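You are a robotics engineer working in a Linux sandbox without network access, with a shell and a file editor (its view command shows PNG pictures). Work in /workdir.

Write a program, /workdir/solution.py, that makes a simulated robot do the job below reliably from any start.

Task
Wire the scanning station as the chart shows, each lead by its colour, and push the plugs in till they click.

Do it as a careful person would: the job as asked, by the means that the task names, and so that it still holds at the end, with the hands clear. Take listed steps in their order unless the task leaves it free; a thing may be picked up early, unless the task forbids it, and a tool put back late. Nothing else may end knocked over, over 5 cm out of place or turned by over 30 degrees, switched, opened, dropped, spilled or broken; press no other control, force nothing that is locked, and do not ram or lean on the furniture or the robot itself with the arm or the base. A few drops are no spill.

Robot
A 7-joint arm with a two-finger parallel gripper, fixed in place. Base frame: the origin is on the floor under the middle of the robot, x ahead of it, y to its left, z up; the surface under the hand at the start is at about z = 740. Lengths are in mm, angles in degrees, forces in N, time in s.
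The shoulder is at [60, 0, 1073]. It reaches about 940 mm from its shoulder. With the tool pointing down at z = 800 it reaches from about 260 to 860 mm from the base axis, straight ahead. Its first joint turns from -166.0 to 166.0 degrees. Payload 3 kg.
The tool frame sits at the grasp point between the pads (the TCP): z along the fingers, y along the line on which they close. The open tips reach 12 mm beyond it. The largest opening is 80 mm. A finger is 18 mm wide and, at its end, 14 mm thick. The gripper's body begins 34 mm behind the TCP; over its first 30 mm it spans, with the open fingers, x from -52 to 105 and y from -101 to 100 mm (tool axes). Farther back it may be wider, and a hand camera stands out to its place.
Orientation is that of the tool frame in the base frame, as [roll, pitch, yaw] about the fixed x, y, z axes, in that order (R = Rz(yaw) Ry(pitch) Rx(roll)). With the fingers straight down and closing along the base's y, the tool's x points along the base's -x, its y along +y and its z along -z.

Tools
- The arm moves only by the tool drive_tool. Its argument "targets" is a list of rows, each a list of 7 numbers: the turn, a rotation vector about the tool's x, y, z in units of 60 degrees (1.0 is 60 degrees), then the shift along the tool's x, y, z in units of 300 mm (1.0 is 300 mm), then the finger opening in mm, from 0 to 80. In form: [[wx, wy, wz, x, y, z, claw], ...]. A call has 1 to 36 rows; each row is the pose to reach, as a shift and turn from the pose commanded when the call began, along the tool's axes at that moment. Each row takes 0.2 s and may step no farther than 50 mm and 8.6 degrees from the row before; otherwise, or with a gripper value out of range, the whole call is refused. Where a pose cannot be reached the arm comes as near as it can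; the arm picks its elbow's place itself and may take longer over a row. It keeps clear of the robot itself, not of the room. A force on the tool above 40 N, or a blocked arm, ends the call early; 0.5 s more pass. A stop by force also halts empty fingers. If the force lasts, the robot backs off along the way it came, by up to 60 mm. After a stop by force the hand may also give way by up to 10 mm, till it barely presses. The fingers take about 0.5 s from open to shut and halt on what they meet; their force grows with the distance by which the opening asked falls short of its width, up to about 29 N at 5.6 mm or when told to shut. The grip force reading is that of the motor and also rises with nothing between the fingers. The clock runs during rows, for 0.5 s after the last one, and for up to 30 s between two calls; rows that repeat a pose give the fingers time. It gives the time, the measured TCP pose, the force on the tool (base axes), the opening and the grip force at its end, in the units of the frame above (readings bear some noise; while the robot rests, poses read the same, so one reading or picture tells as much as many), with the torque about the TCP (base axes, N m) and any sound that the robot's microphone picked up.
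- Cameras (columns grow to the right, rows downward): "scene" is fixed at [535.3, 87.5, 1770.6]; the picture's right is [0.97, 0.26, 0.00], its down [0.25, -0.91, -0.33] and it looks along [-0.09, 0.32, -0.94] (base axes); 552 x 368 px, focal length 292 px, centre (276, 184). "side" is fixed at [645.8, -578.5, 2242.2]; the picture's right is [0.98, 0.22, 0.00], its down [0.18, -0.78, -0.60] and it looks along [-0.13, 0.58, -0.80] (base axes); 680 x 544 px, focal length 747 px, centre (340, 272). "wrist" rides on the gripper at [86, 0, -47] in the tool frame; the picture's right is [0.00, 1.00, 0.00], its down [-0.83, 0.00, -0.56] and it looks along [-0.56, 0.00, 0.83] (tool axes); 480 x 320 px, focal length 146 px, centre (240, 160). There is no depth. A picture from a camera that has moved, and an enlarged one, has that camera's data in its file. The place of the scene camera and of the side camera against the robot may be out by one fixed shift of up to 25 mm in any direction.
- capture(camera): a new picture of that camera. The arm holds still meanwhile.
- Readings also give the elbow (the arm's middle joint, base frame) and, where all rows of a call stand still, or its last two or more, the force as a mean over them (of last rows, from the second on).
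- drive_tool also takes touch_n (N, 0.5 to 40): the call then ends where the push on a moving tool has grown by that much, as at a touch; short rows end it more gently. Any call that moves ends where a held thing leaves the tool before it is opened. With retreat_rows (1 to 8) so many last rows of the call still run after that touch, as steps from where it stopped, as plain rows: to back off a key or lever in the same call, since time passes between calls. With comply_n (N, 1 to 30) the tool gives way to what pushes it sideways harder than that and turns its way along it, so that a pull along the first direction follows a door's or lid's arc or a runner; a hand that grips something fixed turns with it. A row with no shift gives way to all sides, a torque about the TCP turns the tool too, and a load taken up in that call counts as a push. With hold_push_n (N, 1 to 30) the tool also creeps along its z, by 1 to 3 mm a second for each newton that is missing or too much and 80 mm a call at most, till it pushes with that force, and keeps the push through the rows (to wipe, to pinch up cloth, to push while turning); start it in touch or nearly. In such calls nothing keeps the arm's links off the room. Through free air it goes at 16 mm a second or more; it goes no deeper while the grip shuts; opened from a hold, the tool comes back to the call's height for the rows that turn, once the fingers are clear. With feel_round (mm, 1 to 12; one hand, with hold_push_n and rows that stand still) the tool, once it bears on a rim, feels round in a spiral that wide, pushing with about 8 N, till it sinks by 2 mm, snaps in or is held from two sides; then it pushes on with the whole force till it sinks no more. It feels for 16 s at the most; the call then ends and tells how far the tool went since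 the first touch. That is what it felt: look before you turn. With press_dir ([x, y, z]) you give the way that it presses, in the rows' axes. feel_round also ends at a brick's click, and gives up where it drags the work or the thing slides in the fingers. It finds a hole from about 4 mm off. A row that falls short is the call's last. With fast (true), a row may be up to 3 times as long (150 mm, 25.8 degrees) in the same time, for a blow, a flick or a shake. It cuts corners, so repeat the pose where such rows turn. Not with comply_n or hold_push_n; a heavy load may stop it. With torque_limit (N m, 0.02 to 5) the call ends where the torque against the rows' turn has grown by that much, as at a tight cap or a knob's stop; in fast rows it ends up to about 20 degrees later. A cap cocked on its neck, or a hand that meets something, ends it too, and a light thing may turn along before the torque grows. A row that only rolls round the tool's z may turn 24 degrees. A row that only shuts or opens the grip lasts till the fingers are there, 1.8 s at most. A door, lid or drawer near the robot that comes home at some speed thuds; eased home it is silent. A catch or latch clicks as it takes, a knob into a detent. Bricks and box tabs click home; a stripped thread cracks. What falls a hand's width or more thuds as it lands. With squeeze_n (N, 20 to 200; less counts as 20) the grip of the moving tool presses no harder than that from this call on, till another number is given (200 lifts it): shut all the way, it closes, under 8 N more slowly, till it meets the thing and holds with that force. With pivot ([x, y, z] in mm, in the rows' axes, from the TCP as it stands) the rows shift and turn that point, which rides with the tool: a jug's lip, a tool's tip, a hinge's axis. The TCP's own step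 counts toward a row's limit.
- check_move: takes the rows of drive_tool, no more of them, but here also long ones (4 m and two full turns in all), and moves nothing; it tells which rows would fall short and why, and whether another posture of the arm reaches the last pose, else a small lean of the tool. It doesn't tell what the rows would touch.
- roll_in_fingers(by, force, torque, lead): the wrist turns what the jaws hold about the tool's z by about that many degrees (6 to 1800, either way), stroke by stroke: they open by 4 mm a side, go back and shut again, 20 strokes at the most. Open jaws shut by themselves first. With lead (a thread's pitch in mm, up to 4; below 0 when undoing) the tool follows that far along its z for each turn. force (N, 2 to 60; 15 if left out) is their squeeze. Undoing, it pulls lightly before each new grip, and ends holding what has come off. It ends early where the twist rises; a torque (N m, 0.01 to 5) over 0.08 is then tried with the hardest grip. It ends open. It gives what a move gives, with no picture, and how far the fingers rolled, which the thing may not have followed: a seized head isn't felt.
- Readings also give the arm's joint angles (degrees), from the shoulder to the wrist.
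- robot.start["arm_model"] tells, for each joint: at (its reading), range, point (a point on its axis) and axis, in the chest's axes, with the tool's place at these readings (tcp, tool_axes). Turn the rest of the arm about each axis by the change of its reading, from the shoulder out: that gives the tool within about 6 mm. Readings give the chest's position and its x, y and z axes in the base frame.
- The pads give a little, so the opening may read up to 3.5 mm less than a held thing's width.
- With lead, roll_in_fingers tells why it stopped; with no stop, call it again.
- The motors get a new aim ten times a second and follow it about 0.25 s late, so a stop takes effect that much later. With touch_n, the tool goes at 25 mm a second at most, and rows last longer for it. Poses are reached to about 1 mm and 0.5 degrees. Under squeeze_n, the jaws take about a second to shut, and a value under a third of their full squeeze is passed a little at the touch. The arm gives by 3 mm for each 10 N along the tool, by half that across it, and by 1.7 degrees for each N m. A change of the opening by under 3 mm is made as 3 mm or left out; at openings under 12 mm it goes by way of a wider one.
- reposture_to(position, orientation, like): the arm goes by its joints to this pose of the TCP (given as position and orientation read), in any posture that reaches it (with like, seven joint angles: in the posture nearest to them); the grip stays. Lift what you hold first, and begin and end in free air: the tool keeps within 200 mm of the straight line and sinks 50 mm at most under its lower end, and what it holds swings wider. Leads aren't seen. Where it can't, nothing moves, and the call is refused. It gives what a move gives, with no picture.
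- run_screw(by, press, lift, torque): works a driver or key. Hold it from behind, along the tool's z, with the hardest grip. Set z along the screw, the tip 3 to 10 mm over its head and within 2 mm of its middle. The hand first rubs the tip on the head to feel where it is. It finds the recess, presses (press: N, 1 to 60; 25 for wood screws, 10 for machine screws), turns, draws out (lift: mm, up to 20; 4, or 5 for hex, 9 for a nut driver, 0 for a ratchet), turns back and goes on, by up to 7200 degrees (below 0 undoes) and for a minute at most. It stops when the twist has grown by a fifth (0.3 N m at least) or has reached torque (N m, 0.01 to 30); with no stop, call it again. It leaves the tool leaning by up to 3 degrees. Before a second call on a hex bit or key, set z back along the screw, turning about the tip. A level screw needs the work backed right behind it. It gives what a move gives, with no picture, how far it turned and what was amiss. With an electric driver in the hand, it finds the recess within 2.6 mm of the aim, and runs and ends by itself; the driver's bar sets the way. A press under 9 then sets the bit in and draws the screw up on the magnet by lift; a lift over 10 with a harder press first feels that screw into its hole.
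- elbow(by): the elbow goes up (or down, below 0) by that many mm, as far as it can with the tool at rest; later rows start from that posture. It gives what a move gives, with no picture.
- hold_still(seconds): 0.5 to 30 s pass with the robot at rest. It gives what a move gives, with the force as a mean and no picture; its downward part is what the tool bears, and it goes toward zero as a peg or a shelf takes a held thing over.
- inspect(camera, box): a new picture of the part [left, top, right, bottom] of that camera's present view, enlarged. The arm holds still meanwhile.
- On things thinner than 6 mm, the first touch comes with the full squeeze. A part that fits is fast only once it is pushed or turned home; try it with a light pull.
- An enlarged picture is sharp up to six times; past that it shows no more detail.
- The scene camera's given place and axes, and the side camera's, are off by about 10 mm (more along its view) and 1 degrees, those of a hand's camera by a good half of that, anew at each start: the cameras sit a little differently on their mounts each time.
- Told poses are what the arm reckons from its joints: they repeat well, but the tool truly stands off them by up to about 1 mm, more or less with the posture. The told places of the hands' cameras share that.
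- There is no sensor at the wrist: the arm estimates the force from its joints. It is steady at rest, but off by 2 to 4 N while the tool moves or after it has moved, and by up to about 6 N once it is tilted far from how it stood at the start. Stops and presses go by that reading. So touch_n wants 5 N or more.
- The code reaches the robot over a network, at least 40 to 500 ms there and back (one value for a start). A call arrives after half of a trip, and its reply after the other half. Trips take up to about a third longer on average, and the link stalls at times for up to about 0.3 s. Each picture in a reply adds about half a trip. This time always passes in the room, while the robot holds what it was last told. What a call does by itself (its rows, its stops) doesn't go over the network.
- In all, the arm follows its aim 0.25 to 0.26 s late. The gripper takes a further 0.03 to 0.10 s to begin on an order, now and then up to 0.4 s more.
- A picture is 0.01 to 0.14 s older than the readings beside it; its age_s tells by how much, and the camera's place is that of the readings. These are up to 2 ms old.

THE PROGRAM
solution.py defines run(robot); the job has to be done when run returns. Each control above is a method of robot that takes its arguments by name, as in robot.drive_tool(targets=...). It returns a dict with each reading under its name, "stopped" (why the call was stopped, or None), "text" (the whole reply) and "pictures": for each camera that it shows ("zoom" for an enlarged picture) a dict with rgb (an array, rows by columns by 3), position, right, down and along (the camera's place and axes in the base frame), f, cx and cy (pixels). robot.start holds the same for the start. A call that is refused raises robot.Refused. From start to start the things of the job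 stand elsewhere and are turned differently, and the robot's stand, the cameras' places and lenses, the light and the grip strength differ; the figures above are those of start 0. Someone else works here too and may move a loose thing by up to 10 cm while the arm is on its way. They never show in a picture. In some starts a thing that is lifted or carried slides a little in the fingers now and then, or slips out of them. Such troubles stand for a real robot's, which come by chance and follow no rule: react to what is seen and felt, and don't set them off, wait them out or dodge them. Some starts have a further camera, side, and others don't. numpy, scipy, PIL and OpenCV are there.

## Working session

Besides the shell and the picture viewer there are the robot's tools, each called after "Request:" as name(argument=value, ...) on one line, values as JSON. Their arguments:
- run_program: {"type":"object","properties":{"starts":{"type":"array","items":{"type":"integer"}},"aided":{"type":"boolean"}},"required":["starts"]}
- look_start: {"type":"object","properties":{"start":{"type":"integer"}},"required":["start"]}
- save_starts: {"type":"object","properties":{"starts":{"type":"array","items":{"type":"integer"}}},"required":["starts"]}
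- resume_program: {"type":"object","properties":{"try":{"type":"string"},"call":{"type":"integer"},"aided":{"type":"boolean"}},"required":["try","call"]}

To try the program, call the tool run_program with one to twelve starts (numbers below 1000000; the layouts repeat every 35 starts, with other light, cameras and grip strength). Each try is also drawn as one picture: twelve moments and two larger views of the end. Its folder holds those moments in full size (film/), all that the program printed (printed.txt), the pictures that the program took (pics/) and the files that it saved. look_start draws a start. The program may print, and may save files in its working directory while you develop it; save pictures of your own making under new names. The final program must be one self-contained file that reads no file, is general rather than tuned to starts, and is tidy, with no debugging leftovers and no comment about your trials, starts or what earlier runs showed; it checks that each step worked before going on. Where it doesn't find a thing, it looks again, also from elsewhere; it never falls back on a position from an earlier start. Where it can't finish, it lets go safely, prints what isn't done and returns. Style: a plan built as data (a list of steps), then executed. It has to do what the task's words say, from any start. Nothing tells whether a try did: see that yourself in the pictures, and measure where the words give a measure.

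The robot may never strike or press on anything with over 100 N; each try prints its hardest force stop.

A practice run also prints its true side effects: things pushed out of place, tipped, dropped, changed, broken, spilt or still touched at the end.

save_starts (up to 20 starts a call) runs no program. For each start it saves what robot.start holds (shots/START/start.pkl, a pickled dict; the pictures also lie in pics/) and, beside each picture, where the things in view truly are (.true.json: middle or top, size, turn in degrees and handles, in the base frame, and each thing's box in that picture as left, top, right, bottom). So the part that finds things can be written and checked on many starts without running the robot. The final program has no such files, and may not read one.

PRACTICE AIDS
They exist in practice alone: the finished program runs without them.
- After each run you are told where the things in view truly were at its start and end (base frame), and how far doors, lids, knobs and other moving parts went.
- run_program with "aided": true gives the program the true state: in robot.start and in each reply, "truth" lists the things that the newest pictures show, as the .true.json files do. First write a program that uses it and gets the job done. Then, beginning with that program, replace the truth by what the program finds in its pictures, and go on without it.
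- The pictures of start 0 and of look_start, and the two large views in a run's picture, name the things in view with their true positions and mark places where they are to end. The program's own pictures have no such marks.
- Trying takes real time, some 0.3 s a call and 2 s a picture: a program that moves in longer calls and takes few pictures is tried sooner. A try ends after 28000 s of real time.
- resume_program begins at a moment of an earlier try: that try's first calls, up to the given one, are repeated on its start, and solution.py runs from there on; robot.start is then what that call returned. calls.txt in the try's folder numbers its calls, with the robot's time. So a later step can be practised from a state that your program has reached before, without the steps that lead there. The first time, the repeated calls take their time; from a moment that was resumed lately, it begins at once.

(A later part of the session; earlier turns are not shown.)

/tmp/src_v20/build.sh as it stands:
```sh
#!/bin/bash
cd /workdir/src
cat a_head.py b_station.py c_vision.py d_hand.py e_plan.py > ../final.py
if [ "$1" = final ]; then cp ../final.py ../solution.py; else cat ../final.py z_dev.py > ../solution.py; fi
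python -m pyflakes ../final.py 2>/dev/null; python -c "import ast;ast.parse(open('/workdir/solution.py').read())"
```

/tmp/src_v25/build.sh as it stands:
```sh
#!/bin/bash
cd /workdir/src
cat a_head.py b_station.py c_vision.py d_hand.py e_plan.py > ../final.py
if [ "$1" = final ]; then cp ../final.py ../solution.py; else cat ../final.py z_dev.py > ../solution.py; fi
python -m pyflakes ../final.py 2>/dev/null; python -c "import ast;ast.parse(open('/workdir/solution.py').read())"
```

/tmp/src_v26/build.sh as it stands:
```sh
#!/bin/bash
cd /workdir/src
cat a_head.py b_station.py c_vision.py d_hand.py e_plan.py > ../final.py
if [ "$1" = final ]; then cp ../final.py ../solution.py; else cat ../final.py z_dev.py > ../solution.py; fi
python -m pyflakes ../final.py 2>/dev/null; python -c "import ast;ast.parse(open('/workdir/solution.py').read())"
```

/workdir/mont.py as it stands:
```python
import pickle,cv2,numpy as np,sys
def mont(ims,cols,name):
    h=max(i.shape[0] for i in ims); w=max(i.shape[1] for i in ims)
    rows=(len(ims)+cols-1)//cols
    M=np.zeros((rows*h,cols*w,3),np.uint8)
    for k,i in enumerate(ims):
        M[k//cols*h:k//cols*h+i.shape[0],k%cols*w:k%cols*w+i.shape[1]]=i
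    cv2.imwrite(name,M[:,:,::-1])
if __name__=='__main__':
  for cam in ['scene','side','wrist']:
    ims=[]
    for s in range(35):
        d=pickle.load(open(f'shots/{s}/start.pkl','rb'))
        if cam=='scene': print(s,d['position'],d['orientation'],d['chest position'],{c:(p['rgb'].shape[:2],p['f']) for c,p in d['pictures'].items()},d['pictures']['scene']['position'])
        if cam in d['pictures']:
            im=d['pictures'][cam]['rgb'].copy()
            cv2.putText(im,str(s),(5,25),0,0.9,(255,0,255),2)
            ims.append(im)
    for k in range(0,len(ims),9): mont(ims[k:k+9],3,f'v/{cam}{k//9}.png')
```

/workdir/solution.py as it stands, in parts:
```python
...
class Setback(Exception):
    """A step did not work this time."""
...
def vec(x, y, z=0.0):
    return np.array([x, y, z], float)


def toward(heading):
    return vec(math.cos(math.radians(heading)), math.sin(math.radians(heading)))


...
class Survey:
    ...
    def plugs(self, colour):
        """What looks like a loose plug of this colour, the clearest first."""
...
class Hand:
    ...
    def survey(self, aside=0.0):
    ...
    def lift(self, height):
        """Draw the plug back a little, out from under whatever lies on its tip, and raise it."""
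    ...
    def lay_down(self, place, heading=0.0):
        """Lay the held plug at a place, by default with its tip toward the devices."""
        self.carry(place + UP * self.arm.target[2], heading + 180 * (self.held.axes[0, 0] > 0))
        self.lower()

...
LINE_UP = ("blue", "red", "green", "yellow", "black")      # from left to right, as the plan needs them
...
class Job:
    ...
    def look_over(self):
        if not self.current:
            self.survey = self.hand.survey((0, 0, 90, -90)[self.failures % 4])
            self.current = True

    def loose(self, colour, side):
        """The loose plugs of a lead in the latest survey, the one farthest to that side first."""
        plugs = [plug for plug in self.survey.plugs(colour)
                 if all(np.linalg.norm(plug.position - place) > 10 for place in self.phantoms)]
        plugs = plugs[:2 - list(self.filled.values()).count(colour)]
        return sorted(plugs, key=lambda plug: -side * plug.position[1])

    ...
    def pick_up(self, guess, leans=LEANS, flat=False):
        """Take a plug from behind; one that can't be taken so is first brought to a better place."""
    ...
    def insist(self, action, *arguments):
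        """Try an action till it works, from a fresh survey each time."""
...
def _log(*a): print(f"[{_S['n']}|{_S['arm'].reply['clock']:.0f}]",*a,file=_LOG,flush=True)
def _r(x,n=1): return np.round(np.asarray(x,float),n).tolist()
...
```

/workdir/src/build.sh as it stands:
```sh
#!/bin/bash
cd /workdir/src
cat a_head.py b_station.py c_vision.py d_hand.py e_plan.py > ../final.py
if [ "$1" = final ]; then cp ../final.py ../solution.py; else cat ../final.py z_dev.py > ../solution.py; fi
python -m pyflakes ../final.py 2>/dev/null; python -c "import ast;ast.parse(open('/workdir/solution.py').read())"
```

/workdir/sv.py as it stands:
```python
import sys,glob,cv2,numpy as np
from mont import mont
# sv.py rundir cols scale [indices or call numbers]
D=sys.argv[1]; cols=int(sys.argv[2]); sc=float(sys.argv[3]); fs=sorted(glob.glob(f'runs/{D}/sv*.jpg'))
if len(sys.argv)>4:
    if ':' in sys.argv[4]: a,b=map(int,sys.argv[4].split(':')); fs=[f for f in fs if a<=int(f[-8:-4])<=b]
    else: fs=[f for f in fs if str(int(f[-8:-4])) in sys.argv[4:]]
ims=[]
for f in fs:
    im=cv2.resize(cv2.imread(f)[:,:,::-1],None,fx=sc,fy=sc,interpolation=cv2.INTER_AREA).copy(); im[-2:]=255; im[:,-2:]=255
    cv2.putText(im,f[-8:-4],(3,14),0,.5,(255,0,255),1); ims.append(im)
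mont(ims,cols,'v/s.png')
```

Request:
run_program(starts=[183,157,158,163,164,166,167,168,169,171,173,174], aided=true)

```text
start 183: the program ran to its end; ended at 988 s after 476 calls; force stops 0; side effects: none; picture: runs/033_start183/film.png
truly, at the start (base frame, mm): red lead middle [221.0, 495.0, 748.0]; red plug middle [286.0, 597.0, 746.0], turned -50.0 degrees; red plug middle [333.0, 542.0, 746.0], turned -50.0 degrees; black lead middle [546.0, 80.0, 743.0]; black plug middle [616.0, 179.0, 746.0], turned -53.0 degrees; black plug middle [659.0, 121.0, 746.0], turned -53.0 degrees; green lead middle [336.0, 344.0, 743.0]; green plug middle [439.0, 407.0, 746.0], turned -76.0 degrees; green plug middle [457.0, 337.0, 746.0], turned -76.0 degrees; yellow lead middle [426.0, 163.0, 742.0]; yellow plug middle [494.0, 266.0, 747.0], turned -50.0 degrees; yellow plug middle [540.0, 211.0, 747.0], turned -51.0 degrees; blue lead middle [137.0, 399.0, 741.0]; blue plug middle [179.0, 514.0, 747.0], turned -37.0 degrees; blue plug middle [236.0, 470.0, 747.0], turned -37.0 degrees
truly, at the end (base frame, mm): red lead middle [284.0, 499.0, 764.0]; red plug middle [310.0, 621.0, 782.0], turned -45.0 degrees; red plug middle [372.0, 559.0, 782.0], turned -45.0 degrees; black lead middle [352.0, 419.0, 761.0]; black plug middle [411.0, 521.0, 782.0], turned -45.0 degrees; black plug middle [464.0, 468.0, 782.0], turned -45.0 degrees; green lead middle [305.0, 474.0, 757.0]; green plug middle [264.0, 667.0, 782.0], turned -43.0 degrees; green plug middle [500.0, 431.0, 782.0], turned -46.0 degrees; yellow lead middle [567.0, 218.0, 756.0]; yellow plug middle [539.0, 395.0, 782.0], turned -45.0 degrees; yellow plug middle [741.0,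 193.0, 782.0], turned -45.0 degrees; blue lead middle [542.0, 231.0, 760.0]; blue plug middle [575.0, 359.0, 783.0], turned -45.0 degrees; blue plug middle [655.0, 280.0, 782.0], turned -45.0 degrees
All ten plugs are home.

start 157: the program ran to its end; ended at 906 s after 476 calls; force stops 0; side effects: none; picture: runs/033_start157/film.png
truly, at the start (base frame, mm): red lead middle [209.0, 400.0, 741.0]; red plug middle [245.0, 515.0, 746.0], turned -35.0 degrees; red plug middle [304.0, 474.0, 746.0], turned -35.0 degrees; black lead middle [572.0, 197.0, 743.0]; black plug middle [642.0, 295.0, 746.0], turned -53.0 degrees; black plug middle [686.0, 237.0, 746.0], turned -53.0 degrees; green lead middle [401.0, 369.0, 743.0]; green plug middle [441.0, 500.0, 746.0], turned -33.0 degrees; green plug middle [502.0, 461.0, 746.0], turned -33.0 degrees; yellow lead middle [355.0, 312.0, 743.0]; yellow plug middle [446.0, 396.0, 747.0], turned -64.0 degrees; yellow plug middle [477.0, 331.0, 747.0], turned -64.0 degrees; blue lead middle [137.0, 600.0, 743.0]; blue plug middle [154.0, 721.0, 747.0], turned -25.0 degrees; blue plug middle [219.0, 690.0, 747.0], turned -25.0 degrees
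truly, at the end (base frame, mm): red lead middle [224.0, 618.0, 760.0]; red plug middle [275.0, 727.0, 782.0], turned -45.0 degrees; red plug middle [337.0, 665.0, 782.0], turned -45.0 degrees; black lead middle [315.0, 527.0, 761.0]; black plug middle [375.0, 627.0, 782.0], turned -45.0 degrees; black plug middle [428.0, 574.0, 783.0], turned -45.0 degrees; green lead middle [271.0, 576.0, 761.0]; green plug middle [229.0, 773.0, 782.0], turned -45.0 degrees; green plug middle [465.0, 537.0, 782.0], turned -45.0 degrees; yellow lead middle [532.0, 324.0, 756.0]; yellow plug middle [503.0, 502.0, 782.0], turned -45.0 degrees; yellow plug middle [706.0, 299.0, 782.0], turned -45.0 degrees; blue lead middle [507.0, 337.0, 760.0]; blue plug middle [540.0, 465.0, 782.0], turned -45.0 degrees; blue plug middle [619.0, 386.0, 782.0], turned -45.0 degrees
All ten plugs are home.

start 158: the program ran to its end; ended at 785 s after 442 calls; force stops 0; side effects: none; picture: runs/033_start158/film.png
truly, at the start (base frame, mm): red lead middle [209.0, 490.0, 743.0]; red plug middle [286.0, 583.0, 746.0], turned -57.0 degrees; red plug middle [325.0, 522.0, 746.0], turned -57.0 degrees; black lead middle [622.0, 168.0, 744.0]; black plug middle [692.0, 266.0, 746.0], turned -49.0 degrees; black plug middle [729.0, 218.0, 746.0], turned -50.0 degrees; green lead middle [362.0, 385.0, 743.0]; green plug middle [430.0, 485.0, 746.0], turned -51.0 degrees; green plug middle [475.0, 429.0, 746.0], turned -51.0 degrees; yellow lead middle [523.0, 213.0, 743.0]; yellow plug middle [541.0, 335.0, 747.0], turned -25.0 degrees; yellow plug middle [606.0, 304.0, 747.0], turned -25.0 degrees; blue lead middle [79.0, 709.0, 743.0]; blue plug middle [186.0, 768.0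, 747.0], turned -78.0 degrees; blue plug middle [201.0, 698.0, 747.0], turned -78.0 degrees
truly, at the end (base frame, mm): red lead middle [261.0, 582.0, 759.0]; red plug middle [310.0, 692.0, 782.0], turned -45.0 degrees; red plug middle [372.0, 630.0, 782.0], turned -45.0 degrees; black lead middle [350.0, 493.0, 761.0]; black plug middle [411.0, 592.0, 782.0], turned -45.0 degrees; black plug middle [464.0, 539.0, 783.0], turned -45.0 degrees; green lead middle [310.0, 551.0, 763.0]; green plug middle [264.0, 738.0, 782.0], turned -44.0 degrees; green plug middle [500.0, 502.0, 782.0], turned -46.0 degrees; yellow lead middle [567.0, 289.0, 756.0]; yellow plug middle [539.0, 466.0, 782.0], turned -45.0 degrees; yellow plug middle [741.0, 263.0, 782.0], turned -45.0 degrees; blue lead middle [541.0, 302.0, 760.0]; blue plug middle [575.0, 429.0, 782.0], turned -45.0 degrees; blue plug middle [654.0, 350.0, 782.0], turned -45.0 degrees
Trying again: the green plug slipped out of the fingers.
All ten plugs are home.

start 163: the program ran to its end; ended at 886 s after 445 calls; force stops 0; side effects: none; picture: runs/033_start163/film.png
truly, at the start (base frame, mm): red lead middle [311.0, 505.0, 743.0]; red plug middle [344.0, 621.0, 746.0], turned -33.0 degrees; red plug middle [404.0, 582.0, 746.0], turned -33.0 degrees; black lead middle [618.0, 76.0, 742.0]; black plug middle [649.0, 196.0, 747.0], turned -31.0 degrees; black plug middle [710.0, 152.0, 746.0], turned -32.0 degrees; green lead middle [481.0, 391.0, 743.0]; green plug middle [540.0, 497.0, 746.0], turned -46.0 degrees; green plug middle [590.0, 445.0, 746.0], turned -46.0 degrees; yellow lead middle [615.0, 201.0, 743.0]; yellow plug middle [626.0, 323.0, 747.0], turned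 -22.0 degrees; yellow plug middle [693.0, 296.0, 747.0], turned -22.0 degrees; blue lead middle [186.0, 669.0, 743.0]; blue plug middle [251.0, 772.0, 747.0], turned -49.0 degrees; blue plug middle [298.0, 718.0, 747.0], turned -49.0 degrees
truly, at the end (base frame, mm): red lead middle [335.0, 578.0, 759.0]; red plug middle [381.0, 692.0, 782.0], turned -45.0 degrees; red plug middle [443.0, 630.0, 782.0], turned -45.0 degrees; black lead middle [421.0, 493.0, 761.0]; black plug middle [481.0, 592.0, 782.0], turned -45.0 degrees; black plug middle [534.0, 539.0, 783.0], turned -46.0 degrees; green lead middle [379.0, 551.0, 763.0]; green plug middle [335.0, 738.0, 782.0], turned -44.0 degrees; green plug middle [570.0, 502.0, 782.0], turned -47.0 degrees; yellow lead middle [637.0, 290.0, 756.0]; yellow plug middle [609.0, 466.0, 782.0], turned -45.0 degrees; yellow plug middle [812.0, 263.0, 782.0], turned -45.0 degrees; blue lead middle [612.0, 302.0, 760.0]; blue plug middle [646.0, 430.0, 782.0], turned -45.0 degrees; blue plug middle [725.0, 350.0, 782.0], turned -45.0 degrees
Trying again: the hand had no room to take the green plug.
All ten plugs are home.

start 164: the program ran to its end; ended at 1078 s after 499 calls; force stops 0; side effects: none; picture: runs/033_start164/film.png
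truly, at the start (base frame, mm): red lead middle [307.0, 496.0, 743.0]; red plug middle [384.0, 589.0, 746.0], turned -57.0 degrees; red plug middle [423.0, 529.0, 746.0], turned -57.0 degrees; black lead middle [733.0, 88.0, 743.0]; black plug middle [765.0, 205.0, 746.0], turned -33.0 degrees; black plug middle [826.0, 165.0, 746.0], turned -33.0 degrees; green lead middle [430.0, 363.0, 743.0]; green plug middle [472.0, 478.0, 746.0], turned -36.0 degrees; green plug middle [529.0, 433.0, 746.0], turned -36.0 degrees; yellow lead middle [549.0, 282.0, 744.0]; yellow plug middle [647.0, 356.0, 747.0], turned -68.0 degrees; yellow plug middle [673.0, 290.0, 747.0], turned -69.0 degrees; blue lead middle [228.0, 615.0, 743.0]; blue plug middle [276.0, 727.0, 747.0], turned -40.0 degrees; blue plug middle [331.0, 681.0, 747.0], turned -40.0 degrees
truly, at the end (base frame, mm): red lead middle [334.0, 580.0, 759.0]; red plug middle [381.0, 692.0, 782.0], turned -45.0 degrees; red plug middle [443.0, 630.0, 782.0], turned -45.0 degrees; black lead middle [422.0, 492.0, 762.0]; black plug middle [481.0, 591.0, 782.0], turned -44.0 degrees; black plug middle [534.0, 538.0, 783.0], turned -45.0 degrees; green lead middle [380.0, 551.0, 762.0]; green plug middle [335.0, 738.0, 782.0], turned -45.0 degrees; green plug middle [571.0, 502.0, 782.0], turned -45.0 degrees; yellow lead middle [638.0, 289.0, 756.0]; yellow plug middle [609.0, 466.0, 782.0], turned -45.0 degrees; yellow plug middle [812.0, 263.0, 782.0], turned -45.0 degrees; blue lead middle [613.0, 301.0, 760.0]; blue plug middle [646.0, 429.0, 782.0], turned -45.0 degrees; blue plug middle [725.0, 350.0, 782.0], turned -45.0 degrees
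All ten plugs are home.

start 166: the program ran to its end; ended at 998 s after 453 calls; force stops 0; side effects: none; picture: runs/033_start166/film.png
truly, at the start (base frame, mm): red lead middle [190.0, 430.0, 742.0]; red plug middle [251.0, 533.0, 746.0], turned -48.0 degrees; red plug middle [299.0, 479.0, 746.0], turned -48.0 degrees; black lead middle [581.0, 72.0, 742.0]; black plug middle [608.0, 189.0, 746.0], turned -30.0 degrees; black plug middle [671.0, 153.0, 746.0], turned -30.0 degrees; green lead middle [364.0, 365.0, 744.0]; green plug middle [449.0, 456.0, 746.0], turned -58.0 degrees; green plug middle [483.0, 392.0, 746.0], turned -62.0 degrees; yellow lead middle [446.0, 228.0, 743.0]; yellow plug middle [519.0, 328.0, 747.0], turned -57.0 degrees; yellow plug middle [560.0, 268.0, 747.0], turned -56.0 degrees; blue lead middle [92.0, 715.0, 743.0]; blue plug middle [193.0, 784.0, 747.0], turned -73.0 degrees; blue plug middle [214.0, 715.0, 747.0], turned -73.0 degrees
truly, at the end (base frame, mm): red lead middle [261.0, 582.0, 759.0]; red plug middle [310.0, 692.0, 782.0], turned -45.0 degrees; red plug middle [372.0, 630.0, 782.0], turned -45.0 degrees; black lead middle [351.0, 492.0, 761.0]; black plug middle [411.0, 592.0, 782.0], turned -45.0 degrees; black plug middle [463.0, 538.0, 783.0], turned -45.0 degrees; green lead middle [309.0, 551.0, 762.0]; green plug middle [264.0, 738.0, 782.0], turned -44.0 degrees; green plug middle [500.0, 502.0, 782.0], turned -46.0 degrees; yellow lead middle [567.0, 290.0, 756.0]; yellow plug middle [538.0, 466.0, 782.0], turned -45.0 degrees; yellow plug middle [741.0, 263.0, 782.0], turned -46.0 degrees; blue lead middle [542.0, 302.0, 760.0]; blue plug middle [575.0, 430.0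, 782.0], turned -45.0 degrees; blue plug middle [655.0, 350.0, 782.0], turned -45.0 degrees
Trying again: the yellow plug sits badly in the fingers.
All ten plugs are home.

start 167: the program ran to its end; ended at 767 s after 424 calls; force stops 0; side effects: none; picture: runs/033_start167/film.png
truly, at the start (base frame, mm): red lead middle [346.0, 365.0, 743.0]; red plug middle [427.0, 454.0, 746.0], turned -60.0 degrees; red plug middle [463.0, 392.0, 746.0], turned -60.0 degrees; black lead middle [668.0, 3.0, 743.0]; black plug middle [719.0, 112.0, 746.0], turned -42.0 degrees; black plug middle [772.0, 64.0, 746.0], turned -42.0 degrees; green lead middle [442.0, 256.0, 743.0]; green plug middle [548.0, 316.0, 746.0], turned -78.0 degrees; green plug middle [563.0, 246.0, 746.0], turned -78.0 degrees; yellow lead middle [511.0, 94.0, 743.0]; yellow plug middle [585.0, 193.0, 747.0], turned -54.0 degrees; yellow plug middle [628.0, 135.0, 747.0], turned -54.0 degrees; blue lead middle [216.0, 429.0, 743.0]; blue plug middle [253.0, 545.0, 747.0], turned -35.0 degrees; blue plug middle [312.0, 504.0, 747.0], turned -35.0 degrees
truly, at the end (base frame, mm): red lead middle [338.0, 435.0, 759.0]; red plug middle [381.0, 551.0, 782.0], turned -45.0 degrees; red plug middle [443.0, 488.0, 782.0], turned -45.0 degrees; black lead middle [421.0, 351.0, 761.0]; black plug middle [481.0, 450.0, 783.0], turned -45.0 degrees; black plug middle [534.0, 397.0, 782.0], turned -45.0 degrees; green lead middle [379.0, 410.0, 762.0]; green plug middle [335.0, 596.0, 782.0], turned -44.0 degrees; green plug middle [571.0, 360.0, 782.0], turned -45.0 degrees; yellow lead middle [638.0, 148.0, 756.0]; yellow plug middle [609.0, 325.0, 782.0], turned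 -45.0 degrees; yellow plug middle [812.0, 122.0, 782.0], turned -45.0 degrees; blue lead middle [613.0, 160.0, 760.0]; blue plug middle [646.0, 288.0, 782.0], turned -45.0 degrees; blue plug middle [725.0, 209.0, 782.0], turned -45.0 degrees
All ten plugs are home.

start 168: the program ran to its end; ended at 1035 s after 555 calls; force stops 0; side effects: none; picture: runs/033_start168/film.png
truly, at the start (base frame, mm): red lead middle [248.0, 535.0, 744.0]; red plug middle [308.0, 641.0, 746.0], turned -45.0 degrees; red plug middle [355.0, 585.0, 746.0], turned -46.0 degrees; black lead middle [620.0, 160.0, 743.0]; black plug middle [721.0, 227.0, 746.0], turned -74.0 degrees; black plug middle [741.0, 158.0, 746.0], turned -74.0 degrees; green lead middle [320.0, 464.0, 745.0]; green plug middle [440.0, 524.0, 746.0], turned -74.0 degrees; green plug middle [428.0, 457.0, 746.0], turned -74.0 degrees; yellow lead middle [535.0, 244.0, 744.0]; yellow plug middle [613.0, 340.0, 747.0], turned -54.0 degrees; yellow plug middle [654.0, 282.0, 747.0], turned -59.0 degrees; blue lead middle [215.0, 541.0, 743.0]; blue plug middle [267.0, 652.0, 747.0], turned -43.0 degrees; blue plug middle [320.0, 603.0, 747.0], turned -43.0 degrees
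truly, at the end (base frame, mm): red lead middle [264.0, 579.0, 759.0]; red plug middle [310.0, 692.0, 782.0], turned -45.0 degrees; red plug middle [372.0, 630.0, 782.0], turned -45.0 degrees; black lead middle [351.0, 492.0, 761.0]; black plug middle [411.0, 592.0, 782.0], turned -45.0 degrees; black plug middle [464.0, 539.0, 783.0], turned -45.0 degrees; green lead middle [309.0, 551.0, 762.0]; green plug middle [264.0, 738.0, 782.0], turned -44.0 degrees; green plug middle [500.0, 502.0, 782.0], turned -46.0 degrees; yellow lead middle [567.0, 289.0, 756.0]; yellow plug middle [539.0, 466.0, 782.0], turned -45.0 degrees; yellow plug middle [741.0, 263.0, 782.0], turned -45.0 degrees; blue lead middle [541.0, 302.0, 760.0]; blue plug middle [575.0, 429.0, 782.0], turned -45.0 degrees; blue plug middle [654.0, 350.0, 782.0], turned -45.0 degrees
Trying again: the hand had no room to take the red plug.
All ten plugs are home.

start 169: the program ran to its end; ended at 883 s after 524 calls; force stops 0; side effects: none; picture: runs/033_start169/film.png
truly, at the start (base frame, mm): red lead middle [296.0, 545.0, 743.0]; red plug middle [354.0, 651.0, 746.0], turned -46.0 degrees; red plug middle [404.0, 599.0, 746.0], turned -46.0 degrees; black lead middle [784.0, 133.0, 743.0]; black plug middle [769.0, 252.0, 746.0], turned -10.0 degrees; black plug middle [840.0, 240.0, 746.0], turned -10.0 degrees; green lead middle [410.0, 418.0, 744.0]; green plug middle [466.0, 526.0, 746.0], turned -45.0 degrees; green plug middle [516.0, 474.0, 746.0], turned -45.0 degrees; yellow lead middle [479.0, 318.0, 743.0]; yellow plug middle [545.0, 424.0, 748.0], turned -48.0 degrees; yellow plug middle [591.0, 367.0, 747.0], turned -49.0 degrees; blue lead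 middle [201.0, 651.0, 743.0]; blue plug middle [232.0, 769.0, 747.0], turned -32.0 degrees; blue plug middle [293.0, 731.0, 747.0], turned -32.0 degrees
truly, at the end (base frame, mm): red lead middle [305.0, 610.0, 759.0]; red plug middle [346.0, 727.0, 782.0], turned -45.0 degrees; red plug middle [408.0, 665.0, 782.0], turned -45.0 degrees; black lead middle [386.0, 528.0, 761.0]; black plug middle [446.0, 627.0, 782.0], turned -45.0 degrees; black plug middle [499.0, 574.0, 783.0], turned -45.0 degrees; green lead middle [344.0, 586.0, 762.0]; green plug middle [300.0, 773.0, 782.0], turned -44.0 degrees; green plug middle [536.0, 537.0, 782.0], turned -46.0 degrees; yellow lead middle [603.0, 323.0, 756.0]; yellow plug middle [574.0, 502.0, 782.0], turned -45.0 degrees; yellow plug middle [777.0, 299.0, 782.0], turned -46.0 degrees; blue lead middle [577.0, 337.0, 761.0]; blue plug middle [611.0, 465.0, 783.0], turned -45.0 degrees; blue plug middle [690.0, 386.0, 782.0], turned -45.0 degrees
Trying again: the hand had no room to take the black plug.
All ten plugs are home.

start 171: the program ran to its end; ended at 906 s after 421 calls; force stops 0; side effects: none; picture: runs/033_start171/film.png
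truly, at the start (base frame, mm): red lead middle [300.0, 463.0, 744.0]; red plug middle [352.0, 579.0, 746.0], turned -36.0 degrees; red plug middle [393.0, 526.0, 746.0], turned -36.0 degrees; black lead middle [630.0, 132.0, 743.0]; black plug middle [724.0, 207.0, 746.0], turned -68.0 degrees; black plug middle [750.0, 140.0, 746.0], turned -68.0 degrees; green lead middle [429.0, 390.0, 743.0]; green plug middle [490.0, 495.0, 746.0], turned -47.0 degrees; green plug middle [539.0, 442.0, 746.0], turned -47.0 degrees; yellow lead middle [591.0, 262.0, 743.0]; yellow plug middle [595.0, 385.0, 747.0], turned -19.0 degrees; yellow plug middle [663.0, 362.0, 747.0], turned -19.0 degrees; blue lead middle [230.0, 520.0, 743.0]; blue plug middle [229.0, 644.0, 747.0], turned -15.0 degrees; blue plug middle [297.0, 620.0, 747.0], turned -14.0 degrees
truly, at the end (base frame, mm): red lead middle [333.0, 581.0, 760.0]; red plug middle [381.0, 692.0, 782.0], turned -45.0 degrees; red plug middle [443.0, 630.0, 782.0], turned -45.0 degrees; black lead middle [421.0, 492.0, 762.0]; black plug middle [481.0, 592.0, 783.0], turned -45.0 degrees; black plug middle [534.0, 539.0, 783.0], turned -45.0 degrees; green lead middle [380.0, 550.0, 763.0]; green plug middle [335.0, 738.0, 782.0], turned -44.0 degrees; green plug middle [571.0, 502.0, 782.0], turned -46.0 degrees; yellow lead middle [637.0, 290.0, 757.0]; yellow plug middle [609.0, 466.0, 782.0], turned -45.0 degrees; yellow plug middle [812.0, 263.0, 782.0], turned -46.0 degrees; blue lead middle [613.0, 301.0, 761.0]; blue plug middle [646.0, 430.0, 782.0], turned -45.0 degrees; blue plug middle [725.0, 350.0, 782.0], turned -45.0 degrees
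All ten plugs are home.

start 173: the program ran to its end; ended at 874 s after 506 calls; force stops 0; side effects: none; picture: runs/033_start173/film.png
truly, at the start (base frame, mm): red lead middle [133.0, 434.0, 742.0]; red plug middle [224.0, 513.0, 746.0], turned -66.0 degrees; red plug middle [253.0, 447.0, 746.0], turned -66.0 degrees; black lead middle [528.0, 98.0, 743.0]; black plug middle [583.0, 205.0, 746.0], turned -44.0 degrees; black plug middle [635.0, 155.0, 746.0], turned -44.0 degrees; green lead middle [314.0, 336.0, 743.0]; green plug middle [356.0, 456.0, 746.0], turned -39.0 degrees; green plug middle [406.0, 399.0, 747.0], turned -31.0 degrees; yellow lead middle [448.0, 255.0, 744.0]; yellow plug middle [524.0, 356.0, 747.0], turned -55.0 degrees; yellow plug middle [562.0, 294.0, 747.0], turned -58.0 degrees; blue lead middle [105.0, 553.0, 743.0]; blue plug middle [174.0, 654.0, 747.0], turned -52.0 degrees; blue plug middle [219.0, 597.0, 747.0], turned -52.0 degrees
truly, at the end (base frame, mm): red lead middle [230.0, 542.0, 759.0]; red plug middle [275.0, 657.0, 782.0], turned -45.0 degrees; red plug middle [337.0, 594.0, 782.0], turned -45.0 degrees; black lead middle [316.0, 456.0, 761.0]; black plug middle [375.0, 556.0, 782.0], turned -45.0 degrees; black plug middle [428.0, 503.0, 783.0], turned -45.0 degrees; green lead middle [274.0, 517.0, 762.0]; green plug middle [229.0, 702.0, 782.0], turned -45.0 degrees; green plug middle [465.0, 467.0, 782.0], turned -45.0 degrees; yellow lead middle [531.0, 254.0, 756.0]; yellow plug middle [503.0, 431.0, 782.0], turned -45.0 degrees; yellow plug middle [706.0, 228.0, 782.0], turned -45.0 degrees; blue lead middle [507.0, 266.0, 759.0]; blue plug middle [540.0, 394.0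, 782.0], turned -45.0 degrees; blue plug middle [619.0, 315.0, 782.0], turned -45.0 degrees
All ten plugs are home.

start 174: the program ran to its end; ended at 752 s after 425 calls; force stops 0; side effects: none; picture: runs/033_start174/film.png
truly, at the start (base frame, mm): red lead middle [333.0, 447.0, 743.0]; red plug middle [414.0, 536.0, 746.0], turned -59.0 degrees; red plug middle [450.0, 474.0, 746.0], turned -59.0 degrees; black lead middle [689.0, 94.0, 743.0]; black plug middle [779.0, 174.0, 746.0], turned -66.0 degrees; black plug middle [809.0, 109.0, 746.0], turned -66.0 degrees; green lead middle [419.0, 297.0, 744.0]; green plug middle [457.0, 413.0, 746.0], turned -34.0 degrees; green plug middle [516.0, 372.0, 746.0], turned -38.0 degrees; yellow lead middle [519.0, 226.0, 743.0]; yellow plug middle [623.0, 293.0, 747.0], turned -74.0 degrees; yellow plug middle [642.0, 223.0, 747.0], turned -75.0 degrees; blue lead middle [165.0, 477.0, 742.0]; blue plug middle [234.0, 577.0, 747.0], turned -52.0 degrees; blue plug middle [279.0, 521.0, 747.0], turned -52.0 degrees
truly, at the end (base frame, mm): red lead middle [333.0, 510.0, 759.0]; red plug middle [381.0, 621.0, 782.0], turned -45.0 degrees; red plug middle [443.0, 559.0, 782.0], turned -45.0 degrees; black lead middle [421.0, 422.0, 761.0]; black plug middle [481.0, 521.0, 781.0], turned -45.0 degrees; black plug middle [534.0, 468.0, 783.0], turned -46.0 degrees; green lead middle [380.0, 481.0, 763.0]; green plug middle [335.0, 667.0, 782.0], turned -45.0 degrees; green plug middle [570.0, 431.0, 782.0], turned -47.0 degrees; yellow lead middle [637.0, 219.0, 756.0]; yellow plug middle [609.0, 396.0, 782.0], turned -45.0 degrees; yellow plug middle [812.0, 193.0, 782.0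], turned -46.0 degrees; blue lead middle [613.0, 231.0, 760.0]; blue plug middle [646.0, 359.0, 782.0], turned -45.0 degrees; blue plug middle [725.0, 280.0, 782.0], turned -45.0 degrees
All ten plugs are home.
```

```bash
cd /workdir; ./lg.sh $(ls runs | grep ^033) | grep -v "pair \|move \|\] == \|grip None\| end " | cut -c1-165; python sv.py 033_start183 2 0.55 25:240
```

```text
#### 033_start157
   [0|0] row 0.68 [477.0, 544.0, 0.0] 45.03299497447709
   [116|191]   stop: stopped in row 5: the force on the tool changed by as much as was asked; the commanded pos [-1.1, 0.3, -1.0] 11.8 [-141.0, -425.5, 15.0]
#### 033_start158
   [19|22] station 25 [510.9, 512.5, 739.5] 45.09 [-3.45, 3.04, -6.52, -0.58, -0.04, -0.21]
   [195|309]   stop: stopped in row 2: the held thing left the tool; the commanded pose is now the measured one [1.2, -0.8, -0.4] 0.0 [-85.5, 87.6, 84.9]
   [195|312] SETBACK the green plug slipped out of the fingers gap 0.0
   [387|705] review q [0.72, 0.84] held [-4.0, -0.0, 8.3] -6.5 at [-58.7, 126.6, 75.7]  TRUE [-60.2, 125.6, 76.1] hd=-0 tilt=99
#### 033_start163
   [93|164]   stop: stopped in row 5: the force on the tool changed by as much as was asked; the commanded pos [1.1, 1.1, 3.5] 12.1 [-141.2, -495.0, 16.7]
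   [214|389] TUG green [-87.0, 70.0, 13.0] -34 -> [-111.0, 115.0]
   [224|408] SETBACK the hand had no room to take the green plug gap 16.4
#### 033_start164
   [3|5] row 0.7 [566.0, 506.0, 0.0] 41.85702497537314
   [19|30] station 14 [583.9, 512.5, 739.6] 44.91 [-0.79, 2.8, -12.06, -0.46, -0.67, 0.22]
   [181|364] UNHOOK green yellow
#### 033_start166
   [3|5] row 0.72 [501.0, 511.0, 0.0] 43.64145266440392
   [19|30] station 23 [512.7, 512.9, 739.8] 44.98 [0.06, 2.35, -11.11, -0.2, -0.51, 0.67]
   [41|77]   stop: stopped in row 5: the force on the tool changed by as much as was asked; the commanded pos [0.0, 0.8, 0.2] 15.2 [-140.3, 494.7, 16.9]
   [279|588] review q [0.61, 0.74] held [-4.2, -0.0, 9.2] -14.5 at [-58.0, -53.1, 75.1]  TRUE [-57.8, -53.3, 74.8] hd=-0 tilt=111
   [279|588] SETBACK the yellow plug sits badly in the fingers gap 15.5
#### 033_start167
   [409|757] seated supply TWO True q=0.65 [-0.4, 0.1, -0.0]  TRUE [-14.0, 125.4, 42.7] hd=-0 tilt=89
#### 033_start168
   [110|185] TUG red [-173.0, 214.0, 13.0] 2 -> [-236.0, 145.0]
   [120|204] SETBACK the hand had no room to take the red plug gap 16.5
   [540|1021] seated supply TWO True q=0.63 [-0.1, -0.0, -0.2]  TRUE [-15.9, 126.7, 40.9] hd=-0 tilt=90
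#### 033_start169
   [0|0] row 0.67 [549.0, 545.0, 0.0] 44.950511107523646
   [81|122] TUG black [-43.0, -447.0, 15.0] 38 -> [-86.0, -475.0]
   [91|139] SETBACK the hand had no room to take the black plug gap 17.5
   [205|314] UNHOOK green yellow
   [221|336]   stop: stopped in row 5: the force on the tool changed by as much as was asked; the commanded pos [1.7, 0.1, 1.5] 15.2 [-125.9, 5.1, 20.6]
   [511|874] seated supply TWO True q=0.65 [-0.2, 0.0, -0.1]  TRUE [-16.8, 127.0, 40.5] hd=0 tilt=89
#### 033_start171
#### 033_start173
   [182|291] UNHOOK green yellow
   [476|845]   feel: it sank and bears again, or is held from t None [6.9, -0.1, 0.6]
   [491|864] seated supply TWO True q=0.64 [0.0, -0.1, 0.0]  TRUE [-14.7, 125.2, 42.0] hd=-0 tilt=90
   [495|867] seated computer POWER True q=0.65 [0.1, -0.3, 0.2]  TRUE [-14.8, 50.2, 43.0] hd=-0 tilt=88
#### 033_start174
   [410|743] seated supply TWO True q=0.62 [-0.7, -0.2, -0.6]  TRUE [-14.6, 127.1, 40.9] hd=0 tilt=92
   [414|745] seated computer POWER True q=0.65 [-0.4, 0.4, -0.1]  TRUE [-14.6, 52.1, 42.9] hd=-1 tilt=88
#### 033_start183
   [19|27] station 24 [512.7, 442.2, 739.7] 44.97 [-4.62, -7.04, 3.52, 0.17, -0.38, 0.4]
```

View /workdir/v/s.png

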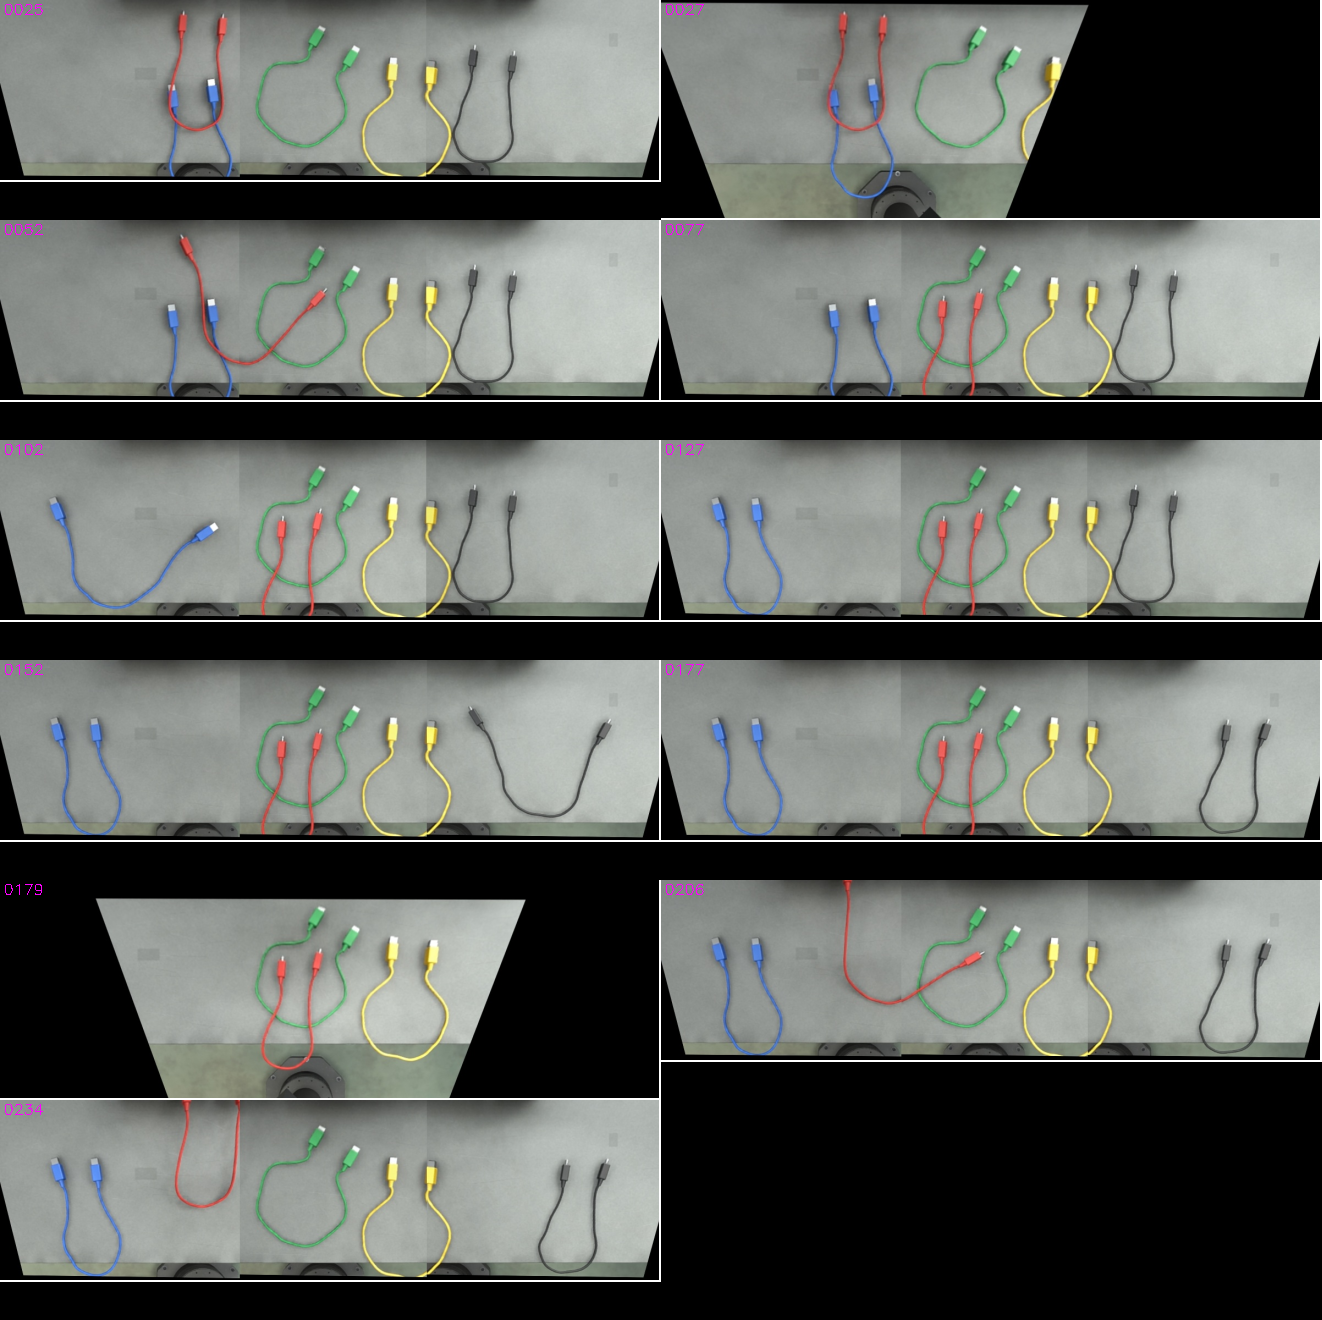

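```bash
cd /workdir/src; cat > z_shuffle.py <<'E'

_execute=Job.execute
def _shuffled(self):
    rng=np.random.default_rng(int(self.arm.robot.start['pictures']['wrist']['rgb'].astype(int).sum()))
    pairs=[[(0,1),(2,3)],[(0,1),(3,4)],[(1,2),(3,4)],[(1,2),(2,3)],[(0,1),(1,2)]][rng.integers(5)]
    moved=set()
    for pr in pairs:
        i,j=pr if rng.random()<.5 else pr[::-1]
        if i in moved: i,j=j,i
        top,under=LINE_UP[i],LINE_UP[j]; moved|={i,j}; sg=1 if i<j else -1
        self.look_over()
        mid=np.mean([p.position for p in self.survey.plugs(under)[:2]],0)*[1,1,0]+vec(rng.uniform(-80,80),sg*rng.uniform(-20,85))
        mid[0]=np.clip(mid[0],-200,-70); hd=rng.uniform(-35,35)
        old=[p.position for p in self.loose(top,-sg)]
        _log('SHUFFLE',top,'on',under,_r(mid,0),round(hd))
        for k,s in enumerate((-sg,sg)):
            def act():
                P=self.loose(top,-sg)
                if k: P=sorted(P,key=lambda p:-np.linalg.norm(p.position-(mid-sg*36*toward(hd+90))))
                if not P: raise Setback('none')
                self.pick_up(P[0]); self.hand.lift(55); self.hand.lay_down(mid+s*36*toward(hd+90),hd)
            self.insist(act)
    _log('SHUFFLED')
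    _execute(self)
Job.execute=_shuffled
E
./build.sh; cat z_shuffle.py >> ../solution.py
```

```text
(no output)
```

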